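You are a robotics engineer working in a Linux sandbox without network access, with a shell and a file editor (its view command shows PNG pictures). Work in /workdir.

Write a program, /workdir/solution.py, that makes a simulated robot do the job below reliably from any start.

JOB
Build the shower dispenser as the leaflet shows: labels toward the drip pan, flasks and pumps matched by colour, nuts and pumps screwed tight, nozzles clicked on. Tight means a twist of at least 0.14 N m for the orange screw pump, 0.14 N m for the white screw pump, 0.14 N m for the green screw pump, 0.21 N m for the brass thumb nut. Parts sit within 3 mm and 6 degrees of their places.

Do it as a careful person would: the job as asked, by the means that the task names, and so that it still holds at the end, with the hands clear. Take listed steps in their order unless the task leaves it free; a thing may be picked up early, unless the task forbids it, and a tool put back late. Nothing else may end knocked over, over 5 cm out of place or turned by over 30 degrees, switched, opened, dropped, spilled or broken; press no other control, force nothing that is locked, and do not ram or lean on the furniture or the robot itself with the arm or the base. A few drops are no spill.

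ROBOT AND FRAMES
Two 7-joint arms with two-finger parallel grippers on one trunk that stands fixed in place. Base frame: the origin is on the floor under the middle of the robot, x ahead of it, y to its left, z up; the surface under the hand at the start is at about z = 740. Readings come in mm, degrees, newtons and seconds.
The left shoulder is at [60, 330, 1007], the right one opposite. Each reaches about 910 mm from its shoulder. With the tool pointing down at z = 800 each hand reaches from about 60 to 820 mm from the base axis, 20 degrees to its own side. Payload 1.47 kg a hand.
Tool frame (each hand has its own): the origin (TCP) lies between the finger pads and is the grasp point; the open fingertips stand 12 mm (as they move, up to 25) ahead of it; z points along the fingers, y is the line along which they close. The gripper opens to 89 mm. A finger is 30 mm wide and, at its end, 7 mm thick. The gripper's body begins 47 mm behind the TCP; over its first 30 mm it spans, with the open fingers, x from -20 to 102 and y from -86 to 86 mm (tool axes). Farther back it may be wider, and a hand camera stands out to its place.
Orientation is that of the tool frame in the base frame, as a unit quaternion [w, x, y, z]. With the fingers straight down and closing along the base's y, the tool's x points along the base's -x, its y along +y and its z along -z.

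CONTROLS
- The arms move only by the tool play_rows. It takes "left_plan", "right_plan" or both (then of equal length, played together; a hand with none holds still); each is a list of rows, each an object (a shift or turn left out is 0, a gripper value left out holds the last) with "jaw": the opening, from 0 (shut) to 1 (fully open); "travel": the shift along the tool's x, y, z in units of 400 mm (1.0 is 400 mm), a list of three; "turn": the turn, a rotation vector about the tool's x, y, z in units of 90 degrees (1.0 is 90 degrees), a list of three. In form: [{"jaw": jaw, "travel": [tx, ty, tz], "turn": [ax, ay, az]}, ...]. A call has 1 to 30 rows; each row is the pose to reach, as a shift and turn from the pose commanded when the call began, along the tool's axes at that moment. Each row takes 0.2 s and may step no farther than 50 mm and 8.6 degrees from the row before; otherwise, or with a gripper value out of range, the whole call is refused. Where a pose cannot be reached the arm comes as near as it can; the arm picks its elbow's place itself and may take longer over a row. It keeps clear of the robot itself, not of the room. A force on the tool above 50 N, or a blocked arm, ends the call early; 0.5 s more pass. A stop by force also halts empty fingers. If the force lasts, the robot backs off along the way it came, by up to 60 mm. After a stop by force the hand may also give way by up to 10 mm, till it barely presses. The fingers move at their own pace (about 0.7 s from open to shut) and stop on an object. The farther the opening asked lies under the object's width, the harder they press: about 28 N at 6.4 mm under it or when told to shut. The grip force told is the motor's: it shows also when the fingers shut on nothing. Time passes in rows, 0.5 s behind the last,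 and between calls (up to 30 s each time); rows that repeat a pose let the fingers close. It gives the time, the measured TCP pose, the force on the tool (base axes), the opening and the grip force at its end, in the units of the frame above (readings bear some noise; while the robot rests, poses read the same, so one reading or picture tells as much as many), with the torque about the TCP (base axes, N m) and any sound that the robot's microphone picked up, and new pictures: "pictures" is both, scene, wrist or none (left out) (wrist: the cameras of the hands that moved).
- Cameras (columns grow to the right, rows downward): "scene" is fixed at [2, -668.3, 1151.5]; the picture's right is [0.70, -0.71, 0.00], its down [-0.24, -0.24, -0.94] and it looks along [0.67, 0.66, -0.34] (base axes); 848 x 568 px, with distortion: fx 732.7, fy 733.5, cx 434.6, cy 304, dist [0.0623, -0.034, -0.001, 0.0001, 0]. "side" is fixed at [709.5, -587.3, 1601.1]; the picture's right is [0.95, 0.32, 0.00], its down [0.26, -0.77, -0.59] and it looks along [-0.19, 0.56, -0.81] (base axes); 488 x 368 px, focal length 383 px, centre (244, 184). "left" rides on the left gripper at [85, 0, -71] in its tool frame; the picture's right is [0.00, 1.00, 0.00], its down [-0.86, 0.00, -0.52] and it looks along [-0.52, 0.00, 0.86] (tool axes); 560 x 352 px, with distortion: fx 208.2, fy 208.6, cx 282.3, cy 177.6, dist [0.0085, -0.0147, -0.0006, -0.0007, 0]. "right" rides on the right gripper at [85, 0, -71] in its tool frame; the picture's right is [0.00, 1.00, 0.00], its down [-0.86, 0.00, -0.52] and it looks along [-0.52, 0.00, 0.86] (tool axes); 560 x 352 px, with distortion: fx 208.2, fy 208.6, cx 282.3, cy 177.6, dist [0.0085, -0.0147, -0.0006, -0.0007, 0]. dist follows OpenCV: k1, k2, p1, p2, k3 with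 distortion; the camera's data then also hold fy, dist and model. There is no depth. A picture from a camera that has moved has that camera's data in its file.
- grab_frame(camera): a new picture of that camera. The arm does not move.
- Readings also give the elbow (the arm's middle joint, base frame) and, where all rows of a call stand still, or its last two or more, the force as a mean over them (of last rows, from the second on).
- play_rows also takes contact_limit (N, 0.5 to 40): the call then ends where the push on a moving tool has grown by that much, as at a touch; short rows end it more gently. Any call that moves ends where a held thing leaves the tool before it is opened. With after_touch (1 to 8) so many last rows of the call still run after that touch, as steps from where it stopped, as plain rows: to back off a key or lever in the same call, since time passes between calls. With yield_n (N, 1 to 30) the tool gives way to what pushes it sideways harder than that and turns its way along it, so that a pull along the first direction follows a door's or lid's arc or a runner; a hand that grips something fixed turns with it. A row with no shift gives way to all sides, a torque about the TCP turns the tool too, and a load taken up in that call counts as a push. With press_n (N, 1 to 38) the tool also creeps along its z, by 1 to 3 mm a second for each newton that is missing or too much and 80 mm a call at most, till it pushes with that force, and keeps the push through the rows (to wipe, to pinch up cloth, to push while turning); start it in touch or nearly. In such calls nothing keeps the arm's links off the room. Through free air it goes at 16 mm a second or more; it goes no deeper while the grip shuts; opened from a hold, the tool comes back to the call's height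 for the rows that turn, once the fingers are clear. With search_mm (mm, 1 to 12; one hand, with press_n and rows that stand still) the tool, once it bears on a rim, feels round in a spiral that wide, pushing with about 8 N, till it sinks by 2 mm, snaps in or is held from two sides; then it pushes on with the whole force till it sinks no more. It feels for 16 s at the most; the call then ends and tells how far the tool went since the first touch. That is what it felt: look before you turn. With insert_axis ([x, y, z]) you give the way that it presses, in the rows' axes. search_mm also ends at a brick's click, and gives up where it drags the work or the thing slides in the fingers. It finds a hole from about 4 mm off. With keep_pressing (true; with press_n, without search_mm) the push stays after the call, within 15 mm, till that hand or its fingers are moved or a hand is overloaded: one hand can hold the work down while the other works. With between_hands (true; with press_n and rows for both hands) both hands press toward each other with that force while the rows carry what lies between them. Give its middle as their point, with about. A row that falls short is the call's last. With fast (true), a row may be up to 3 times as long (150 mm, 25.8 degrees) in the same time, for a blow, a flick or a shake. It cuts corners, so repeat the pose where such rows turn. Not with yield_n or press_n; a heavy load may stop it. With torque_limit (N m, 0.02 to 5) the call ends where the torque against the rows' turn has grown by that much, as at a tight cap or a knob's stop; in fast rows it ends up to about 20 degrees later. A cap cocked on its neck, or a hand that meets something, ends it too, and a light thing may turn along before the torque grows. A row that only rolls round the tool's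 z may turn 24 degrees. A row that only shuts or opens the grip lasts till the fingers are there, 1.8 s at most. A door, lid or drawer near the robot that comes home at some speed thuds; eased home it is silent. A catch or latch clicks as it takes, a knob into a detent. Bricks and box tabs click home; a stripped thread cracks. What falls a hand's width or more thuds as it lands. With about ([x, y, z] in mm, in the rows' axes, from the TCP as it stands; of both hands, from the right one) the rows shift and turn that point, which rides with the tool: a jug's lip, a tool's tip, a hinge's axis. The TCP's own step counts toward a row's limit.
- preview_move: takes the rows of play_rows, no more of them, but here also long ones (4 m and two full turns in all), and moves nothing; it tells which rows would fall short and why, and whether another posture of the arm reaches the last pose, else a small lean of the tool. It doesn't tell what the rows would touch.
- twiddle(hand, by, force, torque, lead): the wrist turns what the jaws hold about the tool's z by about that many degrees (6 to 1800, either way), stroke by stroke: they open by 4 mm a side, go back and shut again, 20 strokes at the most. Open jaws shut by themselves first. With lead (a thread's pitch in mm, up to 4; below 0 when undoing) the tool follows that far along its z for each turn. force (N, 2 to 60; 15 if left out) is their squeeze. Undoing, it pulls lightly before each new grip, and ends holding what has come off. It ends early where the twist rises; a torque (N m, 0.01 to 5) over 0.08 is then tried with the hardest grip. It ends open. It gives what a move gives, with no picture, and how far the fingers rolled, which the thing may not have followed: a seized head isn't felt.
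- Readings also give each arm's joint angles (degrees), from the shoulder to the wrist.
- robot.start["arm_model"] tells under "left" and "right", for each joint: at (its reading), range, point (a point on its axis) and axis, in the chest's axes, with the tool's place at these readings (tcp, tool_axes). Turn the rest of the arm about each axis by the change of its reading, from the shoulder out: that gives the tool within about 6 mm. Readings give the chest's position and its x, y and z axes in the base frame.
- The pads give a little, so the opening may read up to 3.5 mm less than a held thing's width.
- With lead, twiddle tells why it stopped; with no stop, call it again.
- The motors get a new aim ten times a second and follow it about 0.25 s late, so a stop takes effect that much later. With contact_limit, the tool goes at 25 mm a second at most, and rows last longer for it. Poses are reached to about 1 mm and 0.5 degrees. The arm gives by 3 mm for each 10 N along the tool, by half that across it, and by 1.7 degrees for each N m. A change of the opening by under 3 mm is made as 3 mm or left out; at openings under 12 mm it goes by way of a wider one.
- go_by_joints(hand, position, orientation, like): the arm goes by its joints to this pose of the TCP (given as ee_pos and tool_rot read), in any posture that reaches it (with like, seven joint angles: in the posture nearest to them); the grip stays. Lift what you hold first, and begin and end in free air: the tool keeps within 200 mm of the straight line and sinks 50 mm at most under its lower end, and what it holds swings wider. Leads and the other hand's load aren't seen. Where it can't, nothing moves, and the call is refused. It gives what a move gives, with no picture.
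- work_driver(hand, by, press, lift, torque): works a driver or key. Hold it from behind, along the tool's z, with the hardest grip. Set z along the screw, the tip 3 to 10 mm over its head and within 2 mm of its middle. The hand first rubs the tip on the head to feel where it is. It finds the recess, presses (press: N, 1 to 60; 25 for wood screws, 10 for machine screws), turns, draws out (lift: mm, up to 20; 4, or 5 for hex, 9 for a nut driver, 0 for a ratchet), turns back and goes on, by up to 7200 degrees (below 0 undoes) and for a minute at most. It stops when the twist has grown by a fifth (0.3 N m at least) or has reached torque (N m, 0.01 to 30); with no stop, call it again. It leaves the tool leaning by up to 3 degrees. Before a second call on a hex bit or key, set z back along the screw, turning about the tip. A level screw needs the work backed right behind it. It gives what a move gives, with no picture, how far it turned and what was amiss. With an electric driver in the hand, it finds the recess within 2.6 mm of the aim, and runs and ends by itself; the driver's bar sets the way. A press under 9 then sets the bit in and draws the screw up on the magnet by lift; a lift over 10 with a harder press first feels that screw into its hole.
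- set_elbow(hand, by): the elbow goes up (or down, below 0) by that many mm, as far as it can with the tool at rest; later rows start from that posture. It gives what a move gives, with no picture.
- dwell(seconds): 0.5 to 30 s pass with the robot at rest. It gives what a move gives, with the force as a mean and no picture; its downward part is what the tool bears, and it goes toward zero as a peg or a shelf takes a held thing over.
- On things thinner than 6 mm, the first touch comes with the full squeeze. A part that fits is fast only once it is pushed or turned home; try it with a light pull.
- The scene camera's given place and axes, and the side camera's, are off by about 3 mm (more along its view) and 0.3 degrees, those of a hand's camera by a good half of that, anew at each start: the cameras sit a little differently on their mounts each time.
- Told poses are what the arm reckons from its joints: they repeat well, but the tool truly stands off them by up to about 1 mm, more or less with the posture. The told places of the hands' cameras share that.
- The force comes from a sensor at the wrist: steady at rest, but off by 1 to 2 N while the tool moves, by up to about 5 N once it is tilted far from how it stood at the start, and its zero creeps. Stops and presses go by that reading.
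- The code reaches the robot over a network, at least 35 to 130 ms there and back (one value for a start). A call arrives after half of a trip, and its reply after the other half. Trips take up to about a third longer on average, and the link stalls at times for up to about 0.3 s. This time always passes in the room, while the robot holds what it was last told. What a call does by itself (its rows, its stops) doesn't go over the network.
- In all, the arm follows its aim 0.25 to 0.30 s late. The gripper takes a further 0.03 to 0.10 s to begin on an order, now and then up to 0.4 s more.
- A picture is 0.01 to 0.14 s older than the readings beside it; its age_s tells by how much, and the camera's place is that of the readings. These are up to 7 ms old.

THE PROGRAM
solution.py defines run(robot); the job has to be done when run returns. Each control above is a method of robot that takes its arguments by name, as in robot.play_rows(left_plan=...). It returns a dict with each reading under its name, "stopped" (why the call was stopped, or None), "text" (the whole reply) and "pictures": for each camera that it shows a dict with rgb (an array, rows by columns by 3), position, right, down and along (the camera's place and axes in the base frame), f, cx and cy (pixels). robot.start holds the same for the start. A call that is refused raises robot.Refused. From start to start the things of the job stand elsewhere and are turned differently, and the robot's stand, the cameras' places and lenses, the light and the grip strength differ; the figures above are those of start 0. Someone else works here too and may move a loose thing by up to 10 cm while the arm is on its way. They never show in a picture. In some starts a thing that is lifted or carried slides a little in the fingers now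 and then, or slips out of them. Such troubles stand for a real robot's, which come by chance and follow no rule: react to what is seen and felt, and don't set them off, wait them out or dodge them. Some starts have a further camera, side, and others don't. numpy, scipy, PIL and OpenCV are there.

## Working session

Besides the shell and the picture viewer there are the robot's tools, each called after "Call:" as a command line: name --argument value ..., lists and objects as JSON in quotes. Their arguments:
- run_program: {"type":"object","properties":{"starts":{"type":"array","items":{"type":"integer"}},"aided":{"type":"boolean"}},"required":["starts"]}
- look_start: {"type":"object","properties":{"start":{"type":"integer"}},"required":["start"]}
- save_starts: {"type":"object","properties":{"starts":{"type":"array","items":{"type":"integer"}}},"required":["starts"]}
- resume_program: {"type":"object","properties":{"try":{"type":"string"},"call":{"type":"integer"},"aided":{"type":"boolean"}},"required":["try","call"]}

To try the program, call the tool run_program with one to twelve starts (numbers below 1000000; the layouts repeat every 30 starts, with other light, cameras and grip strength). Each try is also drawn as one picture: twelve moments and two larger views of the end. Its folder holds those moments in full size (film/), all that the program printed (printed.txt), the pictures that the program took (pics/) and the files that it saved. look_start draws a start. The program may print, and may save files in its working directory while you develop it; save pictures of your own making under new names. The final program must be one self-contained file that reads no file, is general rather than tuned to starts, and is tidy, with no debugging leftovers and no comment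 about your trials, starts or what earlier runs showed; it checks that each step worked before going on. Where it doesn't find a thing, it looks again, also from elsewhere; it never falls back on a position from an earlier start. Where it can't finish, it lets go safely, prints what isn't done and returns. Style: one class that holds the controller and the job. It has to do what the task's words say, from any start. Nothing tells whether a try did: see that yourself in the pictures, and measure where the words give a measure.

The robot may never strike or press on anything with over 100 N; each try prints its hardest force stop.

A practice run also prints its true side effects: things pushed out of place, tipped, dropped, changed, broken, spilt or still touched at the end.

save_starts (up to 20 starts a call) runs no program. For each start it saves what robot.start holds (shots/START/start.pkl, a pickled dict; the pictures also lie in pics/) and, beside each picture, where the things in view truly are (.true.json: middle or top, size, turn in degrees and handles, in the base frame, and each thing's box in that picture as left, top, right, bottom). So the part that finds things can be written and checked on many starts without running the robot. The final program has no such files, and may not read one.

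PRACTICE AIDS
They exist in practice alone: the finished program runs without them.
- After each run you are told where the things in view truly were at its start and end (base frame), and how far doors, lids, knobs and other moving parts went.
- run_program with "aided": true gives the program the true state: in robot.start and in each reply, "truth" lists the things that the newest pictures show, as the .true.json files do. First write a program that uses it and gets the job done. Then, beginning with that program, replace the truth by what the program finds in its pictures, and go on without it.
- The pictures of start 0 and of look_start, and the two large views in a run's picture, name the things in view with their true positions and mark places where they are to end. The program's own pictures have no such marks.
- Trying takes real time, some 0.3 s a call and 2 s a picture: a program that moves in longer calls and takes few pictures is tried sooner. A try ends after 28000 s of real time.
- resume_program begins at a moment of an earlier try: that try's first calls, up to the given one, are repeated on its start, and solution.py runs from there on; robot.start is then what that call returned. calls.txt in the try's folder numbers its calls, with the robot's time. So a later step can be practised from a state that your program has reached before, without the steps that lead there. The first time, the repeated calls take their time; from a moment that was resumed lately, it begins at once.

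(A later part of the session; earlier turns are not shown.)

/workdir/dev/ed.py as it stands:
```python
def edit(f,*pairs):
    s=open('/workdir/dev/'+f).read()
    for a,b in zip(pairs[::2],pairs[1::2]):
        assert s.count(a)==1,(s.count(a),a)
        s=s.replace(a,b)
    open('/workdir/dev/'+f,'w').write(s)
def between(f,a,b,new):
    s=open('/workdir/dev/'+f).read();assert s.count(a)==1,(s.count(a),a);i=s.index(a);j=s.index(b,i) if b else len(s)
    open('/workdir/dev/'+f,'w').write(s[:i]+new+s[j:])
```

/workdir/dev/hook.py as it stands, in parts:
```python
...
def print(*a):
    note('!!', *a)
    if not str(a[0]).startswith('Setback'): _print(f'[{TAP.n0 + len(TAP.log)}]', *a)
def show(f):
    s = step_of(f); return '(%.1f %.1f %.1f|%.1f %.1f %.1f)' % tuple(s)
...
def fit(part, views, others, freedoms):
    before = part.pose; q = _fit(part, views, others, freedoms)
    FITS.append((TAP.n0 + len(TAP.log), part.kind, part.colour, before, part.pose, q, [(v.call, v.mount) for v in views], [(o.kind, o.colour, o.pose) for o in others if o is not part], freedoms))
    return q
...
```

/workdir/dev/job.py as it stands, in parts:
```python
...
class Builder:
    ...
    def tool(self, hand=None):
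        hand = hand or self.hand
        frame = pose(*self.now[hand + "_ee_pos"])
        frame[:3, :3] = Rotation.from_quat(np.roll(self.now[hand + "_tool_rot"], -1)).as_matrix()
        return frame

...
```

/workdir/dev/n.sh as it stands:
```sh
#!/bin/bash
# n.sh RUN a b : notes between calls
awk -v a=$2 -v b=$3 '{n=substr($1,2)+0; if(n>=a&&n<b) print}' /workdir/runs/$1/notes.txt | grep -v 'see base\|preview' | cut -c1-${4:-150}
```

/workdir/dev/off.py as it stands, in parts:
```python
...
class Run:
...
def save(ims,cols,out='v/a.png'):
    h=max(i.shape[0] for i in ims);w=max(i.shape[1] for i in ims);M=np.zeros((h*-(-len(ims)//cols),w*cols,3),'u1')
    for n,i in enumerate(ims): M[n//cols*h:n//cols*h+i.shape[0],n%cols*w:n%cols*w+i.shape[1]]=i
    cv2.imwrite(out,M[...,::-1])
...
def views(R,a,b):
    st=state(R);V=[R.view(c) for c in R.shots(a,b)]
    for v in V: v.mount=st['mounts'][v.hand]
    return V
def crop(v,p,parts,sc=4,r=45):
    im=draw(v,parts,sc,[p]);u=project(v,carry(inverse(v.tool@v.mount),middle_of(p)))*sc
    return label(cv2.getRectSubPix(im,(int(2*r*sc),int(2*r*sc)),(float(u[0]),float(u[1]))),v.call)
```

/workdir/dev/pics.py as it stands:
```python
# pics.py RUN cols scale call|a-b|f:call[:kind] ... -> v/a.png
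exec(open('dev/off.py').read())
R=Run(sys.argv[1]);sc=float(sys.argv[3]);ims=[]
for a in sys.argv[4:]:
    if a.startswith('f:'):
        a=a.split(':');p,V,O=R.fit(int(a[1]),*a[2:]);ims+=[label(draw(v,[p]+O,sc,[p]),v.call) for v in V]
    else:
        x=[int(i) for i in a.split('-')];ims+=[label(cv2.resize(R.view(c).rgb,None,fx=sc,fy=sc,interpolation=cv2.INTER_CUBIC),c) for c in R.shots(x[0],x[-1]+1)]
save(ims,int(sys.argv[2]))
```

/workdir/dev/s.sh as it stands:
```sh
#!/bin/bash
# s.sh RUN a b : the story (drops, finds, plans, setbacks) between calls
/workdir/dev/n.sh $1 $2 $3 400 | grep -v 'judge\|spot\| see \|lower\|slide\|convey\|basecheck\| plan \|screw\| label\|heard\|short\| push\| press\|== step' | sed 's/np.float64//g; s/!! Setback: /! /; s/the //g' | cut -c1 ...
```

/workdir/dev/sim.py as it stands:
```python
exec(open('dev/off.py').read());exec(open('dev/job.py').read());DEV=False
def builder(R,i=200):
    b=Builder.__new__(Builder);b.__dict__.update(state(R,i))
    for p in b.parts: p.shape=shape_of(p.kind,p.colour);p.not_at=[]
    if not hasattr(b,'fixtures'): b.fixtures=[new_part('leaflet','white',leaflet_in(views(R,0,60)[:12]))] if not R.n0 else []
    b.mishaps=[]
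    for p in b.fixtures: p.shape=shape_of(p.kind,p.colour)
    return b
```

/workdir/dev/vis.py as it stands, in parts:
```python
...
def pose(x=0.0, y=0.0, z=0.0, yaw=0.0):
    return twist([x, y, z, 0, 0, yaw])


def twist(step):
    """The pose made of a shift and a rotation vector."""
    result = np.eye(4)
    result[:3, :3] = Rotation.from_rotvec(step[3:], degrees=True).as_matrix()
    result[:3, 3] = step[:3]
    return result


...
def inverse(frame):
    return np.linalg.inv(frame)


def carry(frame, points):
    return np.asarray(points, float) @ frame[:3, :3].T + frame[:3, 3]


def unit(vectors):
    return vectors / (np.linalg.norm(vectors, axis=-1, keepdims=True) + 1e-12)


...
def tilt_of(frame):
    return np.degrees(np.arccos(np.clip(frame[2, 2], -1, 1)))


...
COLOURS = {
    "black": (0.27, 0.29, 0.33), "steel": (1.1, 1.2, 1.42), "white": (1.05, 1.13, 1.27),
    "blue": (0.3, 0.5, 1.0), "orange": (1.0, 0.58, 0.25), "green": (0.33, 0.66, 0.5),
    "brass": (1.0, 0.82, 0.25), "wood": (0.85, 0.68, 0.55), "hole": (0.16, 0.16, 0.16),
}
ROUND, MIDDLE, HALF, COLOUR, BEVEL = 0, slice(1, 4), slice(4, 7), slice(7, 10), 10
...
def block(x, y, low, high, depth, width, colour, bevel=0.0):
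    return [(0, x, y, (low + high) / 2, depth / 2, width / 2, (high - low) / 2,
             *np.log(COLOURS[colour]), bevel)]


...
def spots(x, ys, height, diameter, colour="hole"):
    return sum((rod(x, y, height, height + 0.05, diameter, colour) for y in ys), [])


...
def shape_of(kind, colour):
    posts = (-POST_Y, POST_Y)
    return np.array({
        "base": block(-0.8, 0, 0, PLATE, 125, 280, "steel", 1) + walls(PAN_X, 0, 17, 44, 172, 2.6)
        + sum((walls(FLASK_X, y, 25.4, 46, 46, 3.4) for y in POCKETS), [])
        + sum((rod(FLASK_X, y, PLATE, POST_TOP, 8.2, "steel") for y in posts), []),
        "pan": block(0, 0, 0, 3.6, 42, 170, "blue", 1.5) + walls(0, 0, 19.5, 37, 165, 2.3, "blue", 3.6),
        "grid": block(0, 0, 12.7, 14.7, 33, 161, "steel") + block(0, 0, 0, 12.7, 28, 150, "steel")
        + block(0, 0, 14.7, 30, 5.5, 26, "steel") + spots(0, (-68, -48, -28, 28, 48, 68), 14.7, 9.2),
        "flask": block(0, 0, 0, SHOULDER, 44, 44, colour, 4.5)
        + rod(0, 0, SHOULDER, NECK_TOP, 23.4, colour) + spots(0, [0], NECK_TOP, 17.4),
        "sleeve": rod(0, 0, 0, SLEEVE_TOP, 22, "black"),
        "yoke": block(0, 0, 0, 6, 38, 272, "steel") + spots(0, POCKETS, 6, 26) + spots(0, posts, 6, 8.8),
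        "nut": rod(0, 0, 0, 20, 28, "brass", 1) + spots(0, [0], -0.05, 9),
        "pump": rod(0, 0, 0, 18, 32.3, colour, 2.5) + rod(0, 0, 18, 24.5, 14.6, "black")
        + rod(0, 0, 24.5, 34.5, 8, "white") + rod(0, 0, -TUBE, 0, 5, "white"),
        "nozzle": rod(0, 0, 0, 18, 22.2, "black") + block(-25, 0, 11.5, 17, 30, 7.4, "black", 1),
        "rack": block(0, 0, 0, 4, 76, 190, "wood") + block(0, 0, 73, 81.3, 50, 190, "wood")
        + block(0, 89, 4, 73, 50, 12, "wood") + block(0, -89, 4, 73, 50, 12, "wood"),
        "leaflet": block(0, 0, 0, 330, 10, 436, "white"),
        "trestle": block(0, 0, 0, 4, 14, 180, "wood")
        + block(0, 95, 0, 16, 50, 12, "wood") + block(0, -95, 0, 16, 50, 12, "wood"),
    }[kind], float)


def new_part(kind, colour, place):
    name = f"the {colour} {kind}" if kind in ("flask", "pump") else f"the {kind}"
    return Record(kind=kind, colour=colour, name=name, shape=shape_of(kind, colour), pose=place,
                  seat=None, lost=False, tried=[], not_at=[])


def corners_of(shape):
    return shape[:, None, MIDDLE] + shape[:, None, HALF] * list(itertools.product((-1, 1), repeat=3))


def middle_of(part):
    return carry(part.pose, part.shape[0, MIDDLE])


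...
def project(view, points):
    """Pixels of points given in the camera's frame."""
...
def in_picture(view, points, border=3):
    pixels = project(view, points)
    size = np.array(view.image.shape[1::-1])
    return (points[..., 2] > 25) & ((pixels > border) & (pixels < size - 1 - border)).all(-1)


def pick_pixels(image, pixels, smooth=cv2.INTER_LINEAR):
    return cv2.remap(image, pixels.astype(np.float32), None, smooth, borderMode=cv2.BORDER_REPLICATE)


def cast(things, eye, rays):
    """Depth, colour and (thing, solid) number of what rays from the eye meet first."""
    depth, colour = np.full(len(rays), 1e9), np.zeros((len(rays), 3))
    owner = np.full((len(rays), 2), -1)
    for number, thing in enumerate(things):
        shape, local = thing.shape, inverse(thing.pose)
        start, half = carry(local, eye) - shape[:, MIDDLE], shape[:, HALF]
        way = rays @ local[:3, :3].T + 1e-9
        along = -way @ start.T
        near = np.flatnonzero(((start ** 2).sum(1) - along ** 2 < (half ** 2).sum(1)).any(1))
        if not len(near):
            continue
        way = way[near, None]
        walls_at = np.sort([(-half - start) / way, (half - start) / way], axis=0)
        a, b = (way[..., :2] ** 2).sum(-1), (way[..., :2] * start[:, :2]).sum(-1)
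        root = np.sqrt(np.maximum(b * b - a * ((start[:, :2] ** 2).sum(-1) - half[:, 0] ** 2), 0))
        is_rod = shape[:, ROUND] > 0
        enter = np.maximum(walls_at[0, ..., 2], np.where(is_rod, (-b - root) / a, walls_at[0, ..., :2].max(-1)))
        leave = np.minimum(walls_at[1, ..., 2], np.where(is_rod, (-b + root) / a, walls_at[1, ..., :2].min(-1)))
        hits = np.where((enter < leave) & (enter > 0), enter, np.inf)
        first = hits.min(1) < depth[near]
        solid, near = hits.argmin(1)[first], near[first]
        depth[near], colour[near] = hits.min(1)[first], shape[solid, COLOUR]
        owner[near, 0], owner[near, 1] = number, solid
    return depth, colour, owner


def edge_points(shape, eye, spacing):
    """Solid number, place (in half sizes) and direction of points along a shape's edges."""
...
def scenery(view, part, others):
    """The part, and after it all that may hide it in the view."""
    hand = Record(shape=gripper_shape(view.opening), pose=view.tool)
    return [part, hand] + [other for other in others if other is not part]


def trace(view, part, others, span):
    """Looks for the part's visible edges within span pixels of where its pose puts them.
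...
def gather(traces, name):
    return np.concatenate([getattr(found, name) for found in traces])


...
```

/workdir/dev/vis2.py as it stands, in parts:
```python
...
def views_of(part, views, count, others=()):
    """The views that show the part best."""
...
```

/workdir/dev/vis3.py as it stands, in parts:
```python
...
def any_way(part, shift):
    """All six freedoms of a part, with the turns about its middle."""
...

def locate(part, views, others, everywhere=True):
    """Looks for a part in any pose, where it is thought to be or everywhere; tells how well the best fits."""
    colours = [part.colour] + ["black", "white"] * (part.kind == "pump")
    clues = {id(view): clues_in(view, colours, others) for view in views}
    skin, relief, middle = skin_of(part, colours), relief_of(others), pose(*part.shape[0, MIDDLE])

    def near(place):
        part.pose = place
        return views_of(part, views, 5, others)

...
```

View /workdir/v/a.png

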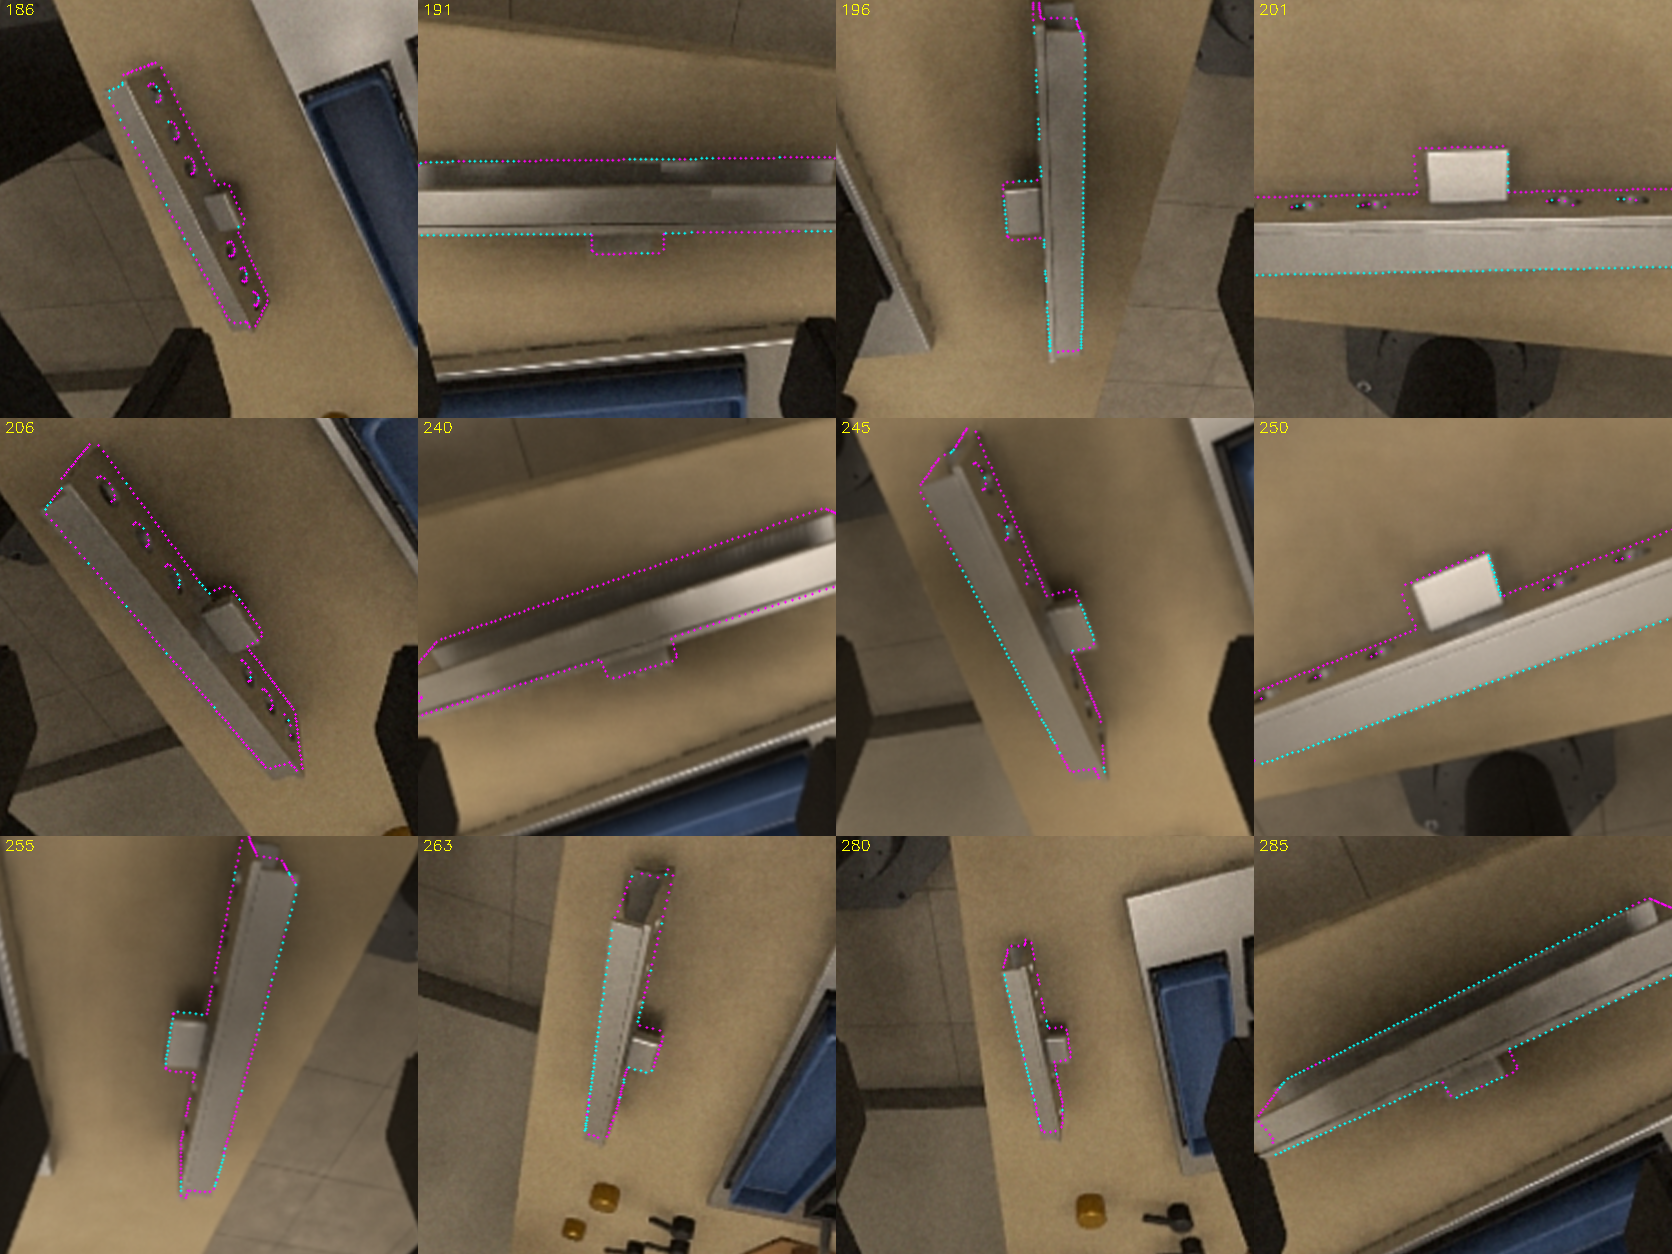

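```bash
cd /workdir && cat > dev/q.py <<'E'
exec(open('dev/sim.py').read())
note=lambda *a:None
R=Run('022_start48');b=builder(R)
P0=twist([406.2,-10.1,755.6,-119.6,-7.1,-127.2])
V=views(R,186,208)+views(R,240,256)+views(R,280,302)
def shape(W,L,w,l,H,T,ft,fl,fh):
    return np.array(block(0,0,H-T,H,W,L,'steel')+block(w/2-1,0,0,H-T,2,l,'steel')+block(1-w/2,0,0,H-T,2,l,'steel')+block(0,0,H,fh,ft,fl,'steel')+spots(0,(-68,-48,-28,28,48,68),H,9.2),float)
p=new_part('grid','steel',P0);V=[v for v in V if in_picture(v,carry(inverse(v.tool@v.mount),middle_of(p)))]
print(len(V))
x=np.array([33,161,33,158,14.7,2,6,26,30.]);p.shape=shape(*x)
for s in (4,2.5,1): print(fit(p,V,[],any_way(p,s)),show(p.pose))
def sc(x):
    p.shape=shape(*x);P=p.pose;fit(p,V,[],any_way(p,.5))
    t=[f for v in V if (f:=trace(v,p,[],2))];q=np.mean(gather(t,'weight')*np.exp(-gather(t,'offset')**2));return q,p.pose,P
best=sc(x)[0]
for st in (2,1,.5):
  for i in (0,1,2,3,4,6,7,8):
    for d in (st,-st):
        while True:
            y=x.copy();y[i]+=d
            q,Pn,P=sc(y)
            if q>best+.001: best,x=q,y
            else: p.pose=P;break
  print(st,x,best,show(p.pose),middle_of(p))
p.shape=shape(*x);print(fit(p,V,[],any_way(p,.5)))
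save([crop(v,p,[p],2.2,95) for v in V][:8],4)
E
time OMP_NUM_THREADS=1 timeout 560 python3 dev/q.py
```

```text
14
0.31868487891634734 (405.2 -13.6 755.8|-128.9 -7.6 -118.0)
0.31871163455746465 (405.2 -13.6 755.8|-128.9 -7.6 -118.0)
0.31859681057484324 (405.2 -13.6 755.8|-128.9 -7.6 -118.0)
2 [ 33.  161.   23.  158.   12.7   2.    2.   22.   30. ] 0.36373487016633294 (405.8 -12.2 759.3|-124.9 -6.9 -122.0) [417.42 -10.76 759.02]
1 [ 31.  160.   23.  158.   12.7   2.    1.   22.   30. ] 0.3758101047491932 (405.9 -12.1 759.8|-125.2 -7.3 -122.0) [417.51 -10.71 759.47]
0.5 [ 31.  160.   23.  158.   12.7   2.    0.5  22.5  30. ] 0.3792582901205722 (405.9 -12.1 759.8|-125.2 -7.3 -122.1) [417.5  -10.72 759.51]
0.429937247094266
real	3m4.624s
user	3m3.544s
sys	0m0.090s
```

View /workdir/v/a.png

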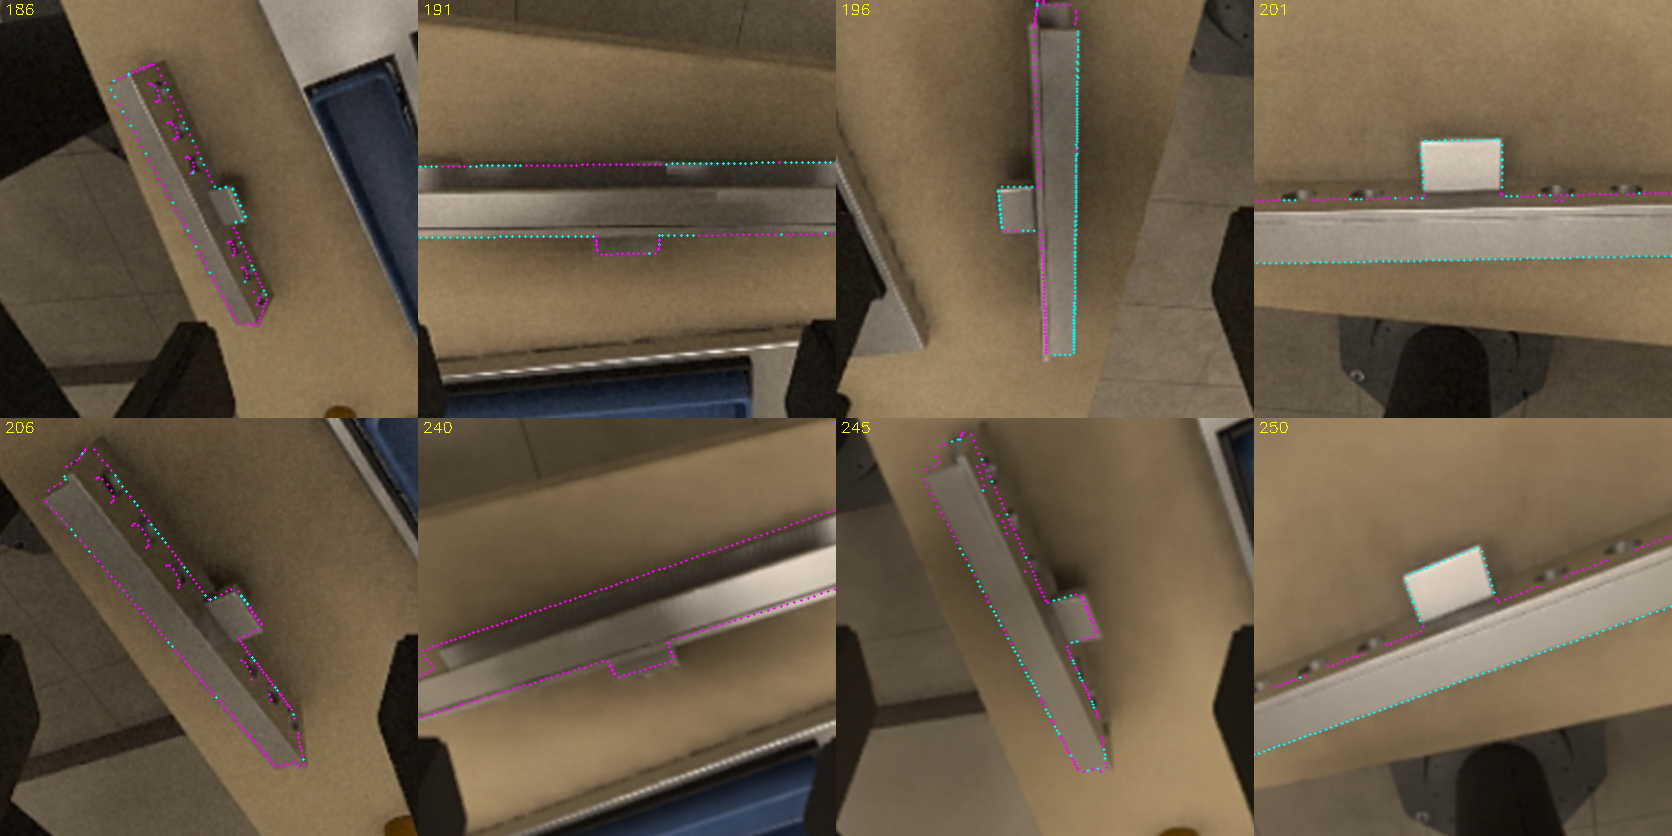

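```bash
cd /workdir && grep -h -A12 '"name": "[^"]*grid' shots/18/pics/000_side.true.json shots/18/pics/000_scene.true.json 2>/dev/null | head -30 | tr -d '\n ' ; echo; python3 - <<'E'
exec(open('/workdir/dev/ed.py').read())
edit('vis.py','''        owner[near, 0], owner[near, 1] = number, solid
''','''        owner[near, 0], owner[near, 1] = number, solid
        if 0.8 > thing.pose[2, 2] > -0.98:  # the upright faces of fallen steel mirror the table
            steep = abs(thing.pose[2, walls_at[0, first, solid].argmax(-1)]) < 0.6
            colour[near[steep & (shape[solid, COLOUR] == np.log(COLOURS["steel"])).all(1)]] = np.log(0.65)
''')
E
cat > dev/q.py <<'E'
exec(open('dev/sim.py').read())
note=lambda *a:None
R=Run('022_start48');b=builder(R)
P0=twist([406.2,-10.1,755.6,-119.6,-7.1,-127.2])
V=views(R,186,208)+views(R,240,256)
def shape(W,L,w,l,H,T,ft,fl,fh):
    return np.array(block(0,0,H-T,H,W,L,'steel')+block(w/2-1,0,0,H-T,2,l,'steel')+block(1-w/2,0,0,H-T,2,l,'steel')+block(0,0,H,fh,ft,fl,'steel')+spots(0,(-68,-48,-28,28,48,68),H,9.2),float)
p=new_part('grid','steel',P0);V=[v for v in V if in_picture(v,carry(inverse(v.tool@v.mount),middle_of(p)))]
print(len(V))
x=np.array([33,161,33,158,14.7,2,6,26,30.]);p.shape=shape(*x)
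for s in (4,2.5,1): print(fit(p,V,[],any_way(p,s)),show(p.pose),tilt_of(p.pose),carry(p.pose,[0,0,15]))
save([crop(v,p,[p],2.2,95) for v in V][:8],4)
E
time OMP_NUM_THREADS=1 timeout 560 python3 dev/q.py
```

```text
{"time_s":0.0,"things":[{"name":"dispenserbase","centre":[565.0,-20.0,809.0],"size":[280.0,125.0,138.0],"yaw":-76.0,"tilt":0,"foot_top_z":[740.0,878.0],"box":[165,151,262,245]},{"name":"squareshampooflask","centre":[617.0,440.0,803.0],"size":[44.0,44.0,127.0],"yaw":-91.0,"tilt":0,"foot_top_z":[740.0,867.0],"box":[267,310,296,359]},{"name":"squareconditionerflask","centre":[654.0,222.0,803.0],"size":[44.0,44.0,127.0],"yaw":-70.0,"tilt":0,"foot_top_z":[740.0,867.0],"box":[207,244,233,290]},{"name":"squarebodywashflask","centre":[576.0,360.0,803.0],"size":[44.0,44.0,127.0],"yaw":-94.0,"tilt":0,"foot_top_z":[740.0,867.0],"box":[265,274,292,317]},{"name":"yokeplate","centre":[715.0,0.0,759.0],"size":[272.0,38.0,6.0],"yaw":-90.0,"tilt":0,"foot_top_z":[756.0,762.0],"box":[140,190,191,264]},{"name":"postsleeve","centre":[535.0,177.0,793.0],"size":[21.0,21.0,106.0],"yaw":-102.0,"tilt":0,"foot_top_z":[740.0,846.0],"box":[251,220,261,254]},{"name":"postsleeve","centre":[585.0,280.0,793.0],"size":[21.0,21.0,106.0],"yaw":-85.0,"tilt":0,"foot_top_z":[740.0,846.0],"box":[252,256,263,291]},{"name":"bluedrippan","centre":[495.0,310.0,750.0],"size":[170.0,42.0,20.0],"yaw":-95.0,"tilt":0,"foot_top_z":[740.0,760.0],"box":[273,250,320,312]},{"name":"dripgrid","centre":[428.0,73.0,755.0],"size":[161.0,33.0,30.0],"yaw":-88.0,"tilt":0,"foot_top_z":[740.0,770.0],"box":[251,188,292,231]},{"name":"orangescrewpump","centre":[670.0,-300.0,803.0],"size":[32.0,32.0,106.0],"yaw":-90.0,"tilt":0,"foot_top_z":[750.0,856.0],"box":[133,130,145,143]},{"name":"blacknozzle","centre":[532.0,-236.0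,749.0],"size":[23.0,52.0,18.0],"yaw":-108.0,"tilt":0,"foot_top_z":[740.0,758.0],"box":[183,153,200,162]},{"name":"whitescrewpump","centre":[670.0,-360.0,803.0],"size":[32.0,32.0,106.0],"yaw":-90.0,"tilt":0,"foot_top_z":[750.0,856.0],"box":[127,119,138,132]},{"name":"blacknozzle","centre":[552.0,-304.0,749.0],"size":[23.0,52.0,18.0],"yaw":-86.0,"tilt":0,"foot_top_z":[740.0,758.0],"box":[170,141,185,152]},{"name":"greenscrewpump","centre":[670.0,-240.0,803.0],"size":[32.0,32.0,106.0],"yaw":-90.0,"tilt":0,"foot_top_z":[750.0,856.0],"box":[140,141,152,154]},{"name":"blacknozzle","centre":[517.0,-361.0,749.0],"size":[23.0,52.0,18.0],"yaw":-60.0,"tilt":0,"foot_top_z":[740.0,758.0],"box":[175,127,186,140]},{"name":"brassthumbnut","centre":[458.0,-224.0,750.0],"size":[28.0,28.0,20.0],"yaw":-107.0,"tilt":0,"foot_top_z":[740.0,760.0],"box":[211,146,220,157]}]}--{"time_s":0.0,"things":[{"name":"dispenserbase","centre":[565.0,-20.0,809.0],"size":[280.0,125.0,138.0],"yaw":-76.0,"tilt":0,"foot_top_z":[740.0,878.0],"box":[387,241,522,409]},{"name":"squareshampooflask","centre":[617.0,440.0,803.0],"size":[44.0,44.0,127.0],"yaw":-91.0,"tilt":0,"foot_top_z":[740.0,867.0],"box":[133,404,213,542]},{"name":"squareconditionerflask","centre":[654.0,222.0,803.0],"size":[44.0,44.0,127.0],"yaw":-70.0,"tilt":0,"foot_top_z":[740.0,867.0],"box":[275,317,325,421]},{"name":"squarebodywashflask","centre":[576.0,360.0,803.0],"size":[44.0,44.0,127.0],"yaw":-94.0,"tilt":0,"foot_top_z":[740.0,867.0],"box":[232,380,300,509]},{"name":"yokeplate","centre":[715.0,0.0,759.0],"size":[272.0,38.0,6.0],"yaw":-90.0,"tilt":0,"foot_top_z":[756.0,762.0],"box":[322,296,429,366]},{"name":"postsleeve","centre":[535.0,177.0,793.0],"size":[21.0,21.0,106.0],"yaw":-102.0,"tilt":0,"foot_top_z":[740.0,846.0],"box":[391,342,411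,429]},{"name":"postsleeve","centre":[585.0,280.0,793.0],"size":[21.0,21.0,106.0],"yaw":-85.0,"tilt":0,"foot_top_z":[740.0,846.0],"box":[299,365,325,458]},{"name":"bluedrippan","centre":[495.0,310.0,750.0],"size":[170.0,42.0,20.0],"yaw":-95.0,"tilt":0,"foot_top_z":[740.0,760.0],"box":[287,435,425,545]},{"name":"dripgrid","centre":[428.0,73.0,755.0],"size":[161.0,33.0,30.0],"yaw":-88.0,"tilt":0,"foot_top_z":[740.0,770.0],"box":[478,372,553,444]},{"name":"orangescrewpump","centre":[670.0,-300.0,803.0],"size":[32.0,32.0,106.0],"yaw":-90.0,"tilt":0,"foot_top_z":[750.0,856.0],"box":[480,225,498,281]},{"name":"blacknozzle","centre":[532.0,-236.0,749.0],"size":[23.0,52.0,18.0],"yaw":-108.0,"tilt":0,"foot_top_z":[740.0,758.0],"box":[529,299,555,313]},{"name":"whitescrewpump","centre":[670.0,-360.0,803.0],"size":[32.0,32.0,106.0],"yaw":-90.0,"tilt":0,"foot_top_z":[750.0,856.0],"box":[496,218,513,273]},{"name":"blacknozzle","centre":[552.0,-304.0,749.0],"size":[23.0,52.0,18.0],"yaw":-86.0,"tilt":0,"foot_top_z":[740.0,758.0],"box":[533,285,562,299]},{"name":"greenscrewpump","centre":[670.0,-240.0,803.0],"size":[32.0,32.0,106.0],"yaw":-90.0,"tilt":0,"foot_top_z":[750.0,856.0],"box":[468,234,483,256]},{"name":"blacknozzle","centre":[517.0,-361.0,749.0],"size":[23.0,52.0,18.0],"yaw":-60.0,"tilt":0,"foot_top_z":[740.0,758.0],"box":[563,281,593,295]},{"name":"brassthumbnut","centre":[458.0,-224.0,750.0],"size":[28.0,28.0,20.0],"yaw":-107.0,"tilt":0,"foot_top_z":[740.0,760.0],"box":[572,311,591,329]}]}
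9
0.45216710727404275 (407.7 -13.0 755.0|-117.6 -5.0 -128.0) 85.06364394112632 [422.58 -11.24 756.25]
0.4500786089345975 (407.8 -13.1 754.9|-117.6 -4.9 -128.0) 85.02673263123327 [422.6  -11.44 756.16]
0.4515878580942012 (407.7 -13.1 754.9|-117.6 -4.9 -128.0) 85.05441214667988 [422.59 -11.43 756.15]
real	0m5.453s
user	0m5.223s
sys	0m0.097s
```

View /workdir/v/a.png

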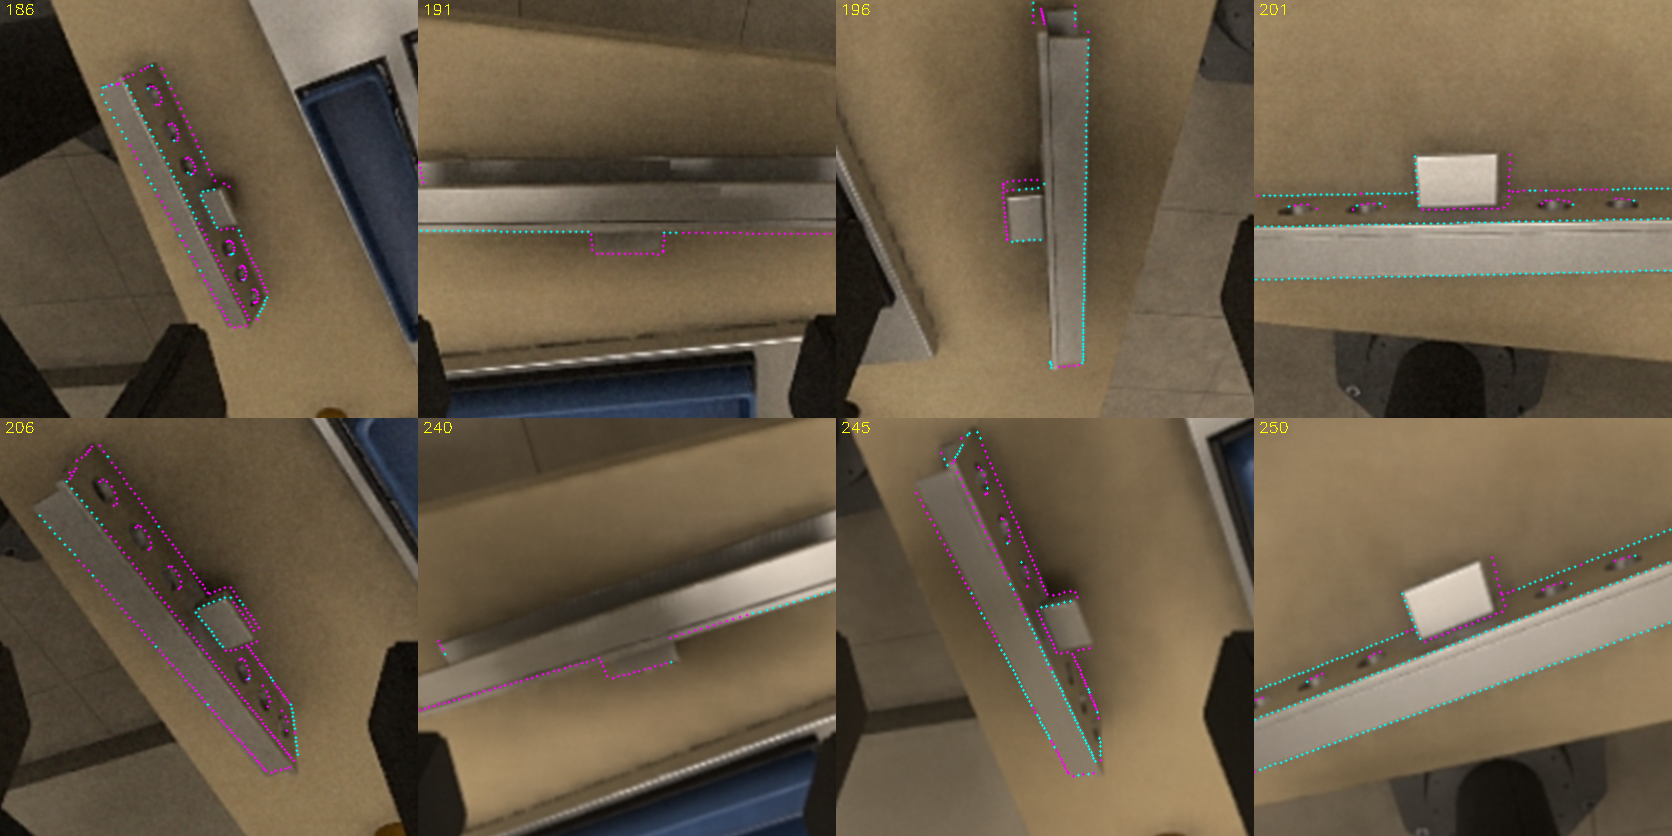

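```bash
cd /workdir && cat > dev/q.py <<'E'
exec(open('dev/sim.py').read())
note=lambda *a:None
R=Run('022_start48');b=builder(R)
P0=twist([407.7,-12,754.9,-117.6,-4.9,-128.0])
V=views(R,186,208)+views(R,240,256)
def shape(W,L,w,l,H,T,ft,fl,fh,t):
    return np.array(block(0,0,H-T,H,W,L,'steel')+block(w/2-t/2,0,0,H-T,t,l,'steel')+block(t/2-w/2,0,0,H-T,t,l,'steel')+block(0,0,H,fh,ft,fl,'steel')+spots(0,(-68,-48,-28,28,48,68),H,9.2),float)
p=new_part('grid','steel',P0);V=[v for v in V if in_picture(v,carry(inverse(v.tool@v.mount),middle_of(p)))]
x0=np.array([33,161,31,159,14.7,2,6,22,30.,2])
def sc(x):
    p.pose=P0;p.shape=shape(*x);q=fit(p,V,[],any_way(p,.8))
    t=[f for v in V if (f:=trace(v,p,[],2))];return q,np.mean(gather(t,'weight')*np.exp(-gather(t,'offset')**2))
print(sc(x0),show(p.pose))
for i,vals in((2,(29,30,32,33)),(3,(155,157,161)),(4,(14,15.5)),(7,(20,21,23,24,26)),(8,(29,31)),(9,(1,3))):
    for v in vals:
        x=x0.copy();x[i]=v;print(i,v,np.round(sc(x),3),round(tilt_of(p.pose)))
E
time OMP_NUM_THREADS=1 timeout 560 python3 dev/q.py
```

```text
(0.4791670944992993, np.float64(0.43925602858993135)) (407.6 -11.8 756.0|-117.9 -6.0 -128.2)
2 29 [0.49 0.43] 85
2 30 [0.48 0.44] 85
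2 32 [0.47 0.43] 85
2 33 [0.46 0.42] 85
3 155 [0.49 0.45] 85
3 157 [0.49 0.44] 85
3 161 [0.47 0.43] 85
4 14 [0.44 0.4 ] 85
4 15.5 [0.43 0.4 ] 85
7 20 [0.47 0.43] 85
7 21 [0.47 0.43] 85
7 23 [0.48 0.44] 85
7 24 [0.47 0.43] 85
7 26 [0.47 0.42] 85
8 29 [0.48 0.44] 85
8 31 [0.48 0.44] 85
9 1 [0.49 0.44] 85
9 3 [0.48 0.44] 85
real	0m34.015s
user	0m33.383s
sys	0m0.124s
```

```bash
cd /workdir && python3 - <<'E'
exec(open('/workdir/dev/ed.py').read())
edit('vis.py','''block(0, 0, 12.7, 14.7, 33, 161, "steel") + block(0, 0, 0, 12.7, 28, 150, "steel")
        + block(0, 0, 14.7, 30, 5.5, 26, "steel") + spots''','''block(0, 0, 12.7, 14.7, 33, 161, "steel") + block(0, 0, 14.7, 30, 5.8, 23, "steel")
        + block(14.5, 0, 0, 12.7, 1.5, 156, "steel") + block(-14.5, 0, 0, 12.7, 1.5, 156, "steel")
        + spots''')
edit('vis3.py','''def locate(part''','''def unevenness(part, end, views, others):
    """How much the shade varies over the middle of a part's top (end 1) or foot (-1); nan if unseen."""
    low, high = (extreme(corners_of(part.shape)[..., 2]) for extreme in (np.min, np.max))
    reach = 0.85 * part.shape[0, 4] * (0.7 if part.shape[0, ROUND] else 1)
    x, y = np.meshgrid(*[np.linspace(-reach, reach, 15)] * 2)
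    points, found = carry(part.pose, np.dstack([x, y, 0 * x + (high if end > 0 else low)])), []
    trend = np.c_[np.ones(x.size), x.ravel(), y.ravel()]
    for view in views:
        camera = view.tool @ view.mount
        rays, local = (points - camera[:3, 3]).reshape(-1, 3), carry(inverse(camera), points)
        if (unit(rays) @ part.pose[:3, 2] * end < -0.35).all() and in_picture(view, local).all():
            if (cast(scenery(view, part, others), camera[:3, 3], unit(rays))[2][:, 0] == 0).all():
                shade = np.log(pick_pixels(view.image, project(view, local)).mean(-1) + 4).ravel()
                found.append(np.std(shade - trend @ np.linalg.lstsq(trend, shade, rcond=None)[0]))
    return np.median(found) if found else np.nan


def locate(part''')
E
cat > dev/q.py <<'E'
exec(open('dev/sim.py').read())
note=lambda *a:None
R=Run('022_start49');b=builder(R)
for P,a,c in((pose(449.4,-228.5,740),657,679),(pose(402,-269.7,740),1235,1258),(pose(599.9,21.5,879.7),555,573)):
    p=new_part('nut','brass',P);print([round(unevenness(p,1,[v],[]),3) for v in views(R,a,c)])
for r in('021_start44','021_start45','021_start46','021_start47','019_start36','019_start37','019_start38','019_start39'):
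    R=Run(r);b=builder(R,0);V=views(R,0,60)[:12]
    print(r,[(p.kind,round(float(unevenness(p,1,views_of(p,V,4),b.parts)),3)) for p in b.parts if p.kind in('nut','pan','nozzle')])
E
time OMP_NUM_THREADS=1 timeout 560 python3 dev/q.py | sed 's/np.float64//g'
```

```text
[(0.539), (0.253), (0.591), (0.537)]
[(0.515), (0.209), (0.643), (0.453)]
[(0.021), (0.02), (0.016), (0.021), (0.015)]
021_start44 [('pan', 0.165), ('nut', 0.02), ('nut', 0.013), ('nozzle', 0.035), ('nozzle', 0.05), ('nozzle', 0.022)]
021_start45 [('pan', 0.198), ('nut', 0.011), ('nut', 0.016), ('nozzle', 0.031), ('nozzle', 0.025), ('nozzle', 0.038)]
021_start46 [('pan', 0.197), ('nut', 0.012), ('nut', 0.016), ('nozzle', 0.015), ('nozzle', 0.026), ('nozzle', 0.023)]
021_start47 [('pan', 0.162), ('nut', 0.017), ('nut', 0.011), ('nozzle', 0.068), ('nozzle', 0.026), ('nozzle', 0.057)]
019_start36 [('pan', 0.156), ('nut', 0.014), ('nut', 0.016), ('nozzle', 0.031), ('nozzle', 0.025), ('nozzle', 0.024)]
019_start37 [('pan', 0.211), ('nut', 0.018), ('nut', 0.014), ('nozzle', 0.036), ('nozzle', 0.036), ('nozzle', 0.036)]
019_start38 [('pan', 0.136), ('nut', 0.021), ('nut', 0.015), ('nozzle', 0.04), ('nozzle', 0.02), ('nozzle', 0.012)]
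019_start39 [('pan', 0.17), ('nut', 0.023), ('nut', 0.018), ('nozzle', 0.039), ('nozzle', 0.022), ('nozzle', 0.021)]
real	0m10.702s
user	0m9.886s
sys	0m0.768s
```

```bash
cd /workdir && dev/s.sh 022_start53 0 3000 | head -20; dev/s.sh 022_start72 0 3000 | head -40; ls runs/022_start53 runs/022_start53/film; python3 dev/pics.py 022_start53 3 1 195-230
```

```text
[67] found white flask (536.2 158.9 740.0|0.0 0.0 120.8) 0 [536.22 158.85 792.65] 0.4
[79]  grip 42.0 (0.3 0.0 -1.0|-0.1 0.2 0.1)
[83] DROP pan (528.7 -18.4 887.5|-0.0 -0.1 -8.5)
[83] ! test drop of pan.
[117] found pan (528.1 25.6 759.0|0.0 0.0 173.8) 0 [528.11  25.55 760.77] 0.68
[130]  grip 42.0 (-0.3 0.1 0.4|0.0 0.2 -0.1)
[154]  grip 6.1 (0.3 0.1 0.4|-0.0 -0.2 -0.2)
[181]  grip 44.1 (-0.4 0.1 -0.8|0.1 -0.1 -0.0)
[185] DROP orange flask (599.9 157.3 873.5|0.2 -0.2 -8.0)
[185] ! test drop of flask.
[217] found orange flask (607.0 185.0 762.9|81.9 -10.2 -8.5) 82 [595.9  134.02 769.84] 0.67
[217] holds 0
[217] ! orange flask is out of reach.
[217] !! FAILED step 2
[44]  grip 42.0 (0.7 0.5 -0.1|-0.0 -0.1 0.0)
[48] DROP pan (473.0 220.5 866.9|0.1 0.0 -17.1)
[48] ! test drop of pan.
[81] found pan (470.6 346.6 740.0|0.0 0.0 162.7) 0 [470.64 346.57 741.8 ] 0.74
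[94]  grip 42.0 (0.1 0.2 0.1|-0.0 0.1 0.1)
[119]  grip 5.9 (0.7 0.3 0.2|-0.1 0.2 -0.2)
[122] DROP grid (477.5 -5.8 791.9|0.1 0.1 -7.7)
[122] ! test drop of grid.
[155] found grid (435.5 -39.1 740.0|0.0 0.0 -6.4) 0 [435.45 -39.1  753.7 ] 0.73
[167]  grip 5.9 (0.0 0.0 -0.3|0.0 0.2 0.4)
[192]  grip 44.0 (-0.0 0.1 0.3|-0.1 0.0 0.0)
[217]  grip 44.0 (0.2 0.2 -0.1|-0.1 -0.1 -0.1)
[242]  grip 44.0 (0.1 0.4 0.2|-0.1 0.1 -0.2)
[267]  grip 21.6 (0.3 0.9 -0.4|0.1 -0.1 -0.2)
[270] DROP sleeve (539.7 300.5 841.6|-0.1 0.1 -0.0)
[270] ! test drop of sleeve.
[302] found sleeve (540.4 301.4 740.0|0.0 0.0 -55.1) 0 [540.4  301.39 793.  ] 0.83
[315]  grip 22.7 (0.1 0.3 -0.3|0.1 -0.1 -0.0)
[340]  grip 22.7 (0.7 0.3 0.5|-0.1 0.2 -0.0)
[344] DROP sleeve (554.0 93.3 896.0|0.2 -0.2 16.2)
[344] ! test drop of sleeve.
[376] found sleeve (551.3 150.1 752.8|-0.0 -0.0 -135.8) 0 [551.27 150.14 805.84] 0.85
[389]  grip 22.7 (-0.1 0.2 0.4|0.1 -0.0 0.0)
[414]  grip 38.1 (-0.2 0.2 0.1|-0.0 0.0 0.0)
[418] DROP yoke (597.8 15.5 903.5|-0.1 -0.2 -7.5)
[418] ! test drop of yoke.
[451] found yoke (641.8 9.3 740.0|0.0 0.0 -6.5) 0 [641.75   9.25 743.  ] 0.86
[451] holds 0
[451] ! yoke is out of reach.
[451] !! FAILED step 7
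runs/022_start53:
calls.txt
cps.pkl
film
film.png
log.pkl
notes.txt
pics
printed.txt
solution.py

runs/022_start53/film:
00_0s.png
01_18s.png
02_44s.png
03_86s.png
04_114s.png
05_139s.png
06_177s.png
07_219s.png
08_283s.png
09_364s.png
10_455s.png
11_518s.png
```

View /workdir/v/a.png

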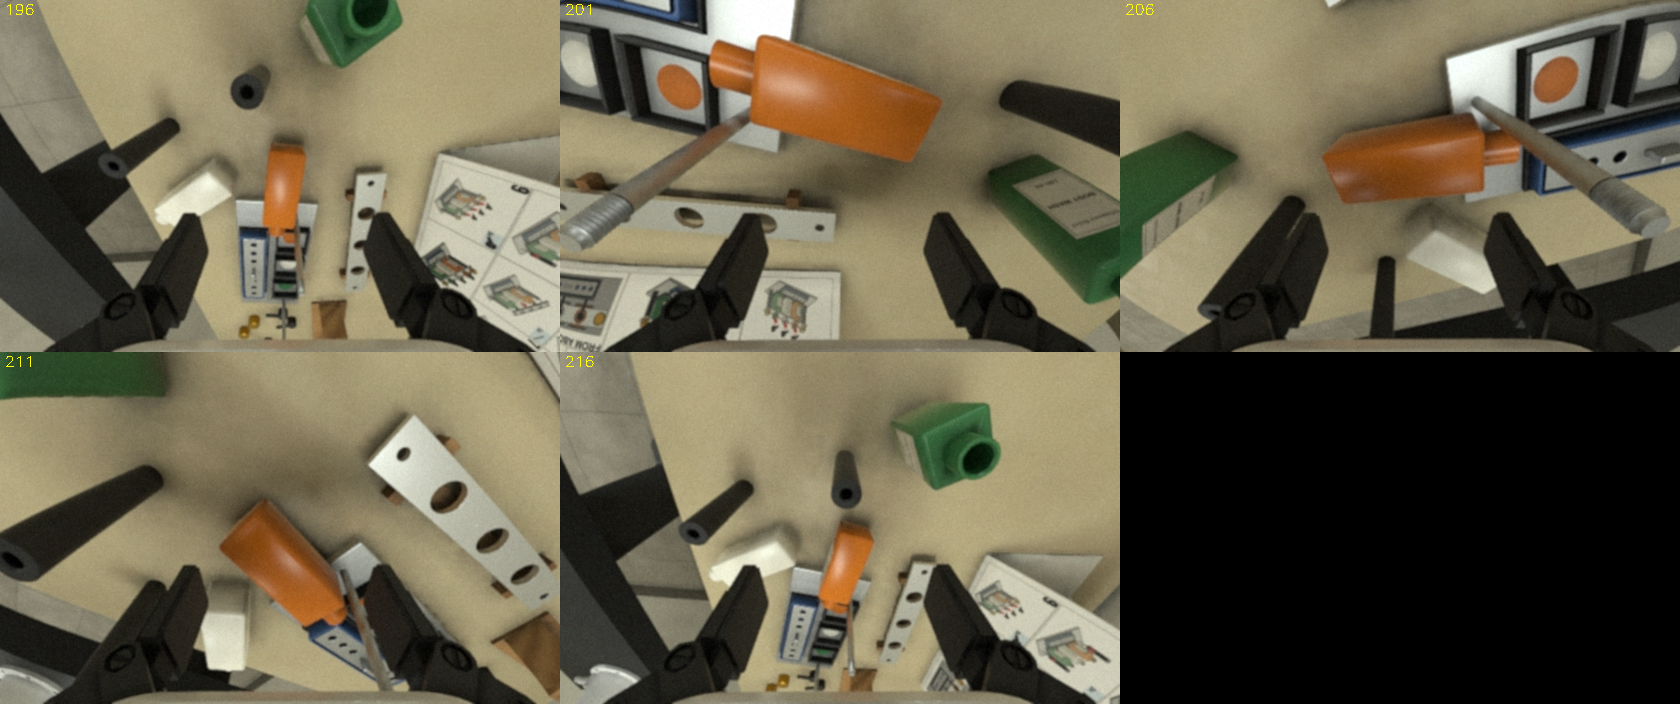

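```bash
cd /workdir && cat > dev/q.py <<'E'
import pickle,glob,re,numpy as np,collections
for d in sorted(glob.glob('runs/019_*')+glob.glob('runs/021_*')+glob.glob('runs/022_*')):
    F=pickle.load(open(d+'/log.pkl','rb'))[1];q={(f[0],f[1],round(f[5],2)):f[2] for f in F}
    D=collections.defaultdict(list)
    for l in open(d+'/notes.txt'):
        m=re.match(r'\[(\d+)\]  see (\w+) (\d+) .* q([\d.]+) s(\S+)',l)
        if m:
            c=q.get((int(m[1]),m[2],float(m[4])),'?');D[m[2]+(c[0] if m[2] in('flask','pump') else '')].append((float(m[4]),float(m[5]),int(m[1]),int(m[3])))
    print(d[5:],' '.join(f'{k}:'+','.join(f'{a:.2f}/{s:.2f}@{c}' for a,s,c,n in v if a<.45 or s<.35)[:75] for k,v in D.items() if any(a<.45 or s<.35 for a,s,c,n in v)).replace('0.','.'))
E
python3 dev/q.py
```

```text
019_start36 nut:.43/.99@276
019_start37 
019_start38 base:.00/nan@260,.42/.68@315
019_start39 grid:.04/.72@102 base:.00/nan@358
019_start40 
019_start41 pumpw:.40/.99@468,.41/.98@470 base:.00/nan@266
019_start42 
019_start43 nut:.42/.99@337 pumpw:.40/.89@477 base:.43/nan@624
021_start44 flaskw:.44/.91@32 pumpw:.36/.99@416,.39/.98@418 base:.43/.76@267
021_start45 pumpw:.43/.99@437,.42/.98@439 base:.00/nan@248
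021_start46 pumpw:.39/.98@497,.42/.98@499 base:.00/nan@294
021_start47 pumpw:.44/.99@479,.40/.98@481 base:.00/nan@239
022_start48 grid:.32/.80@264
022_start49 flaskw:.43/.87@51 nut:.01/.00@790
022_start53 flaskw:.32/.62@32
022_start72 
```

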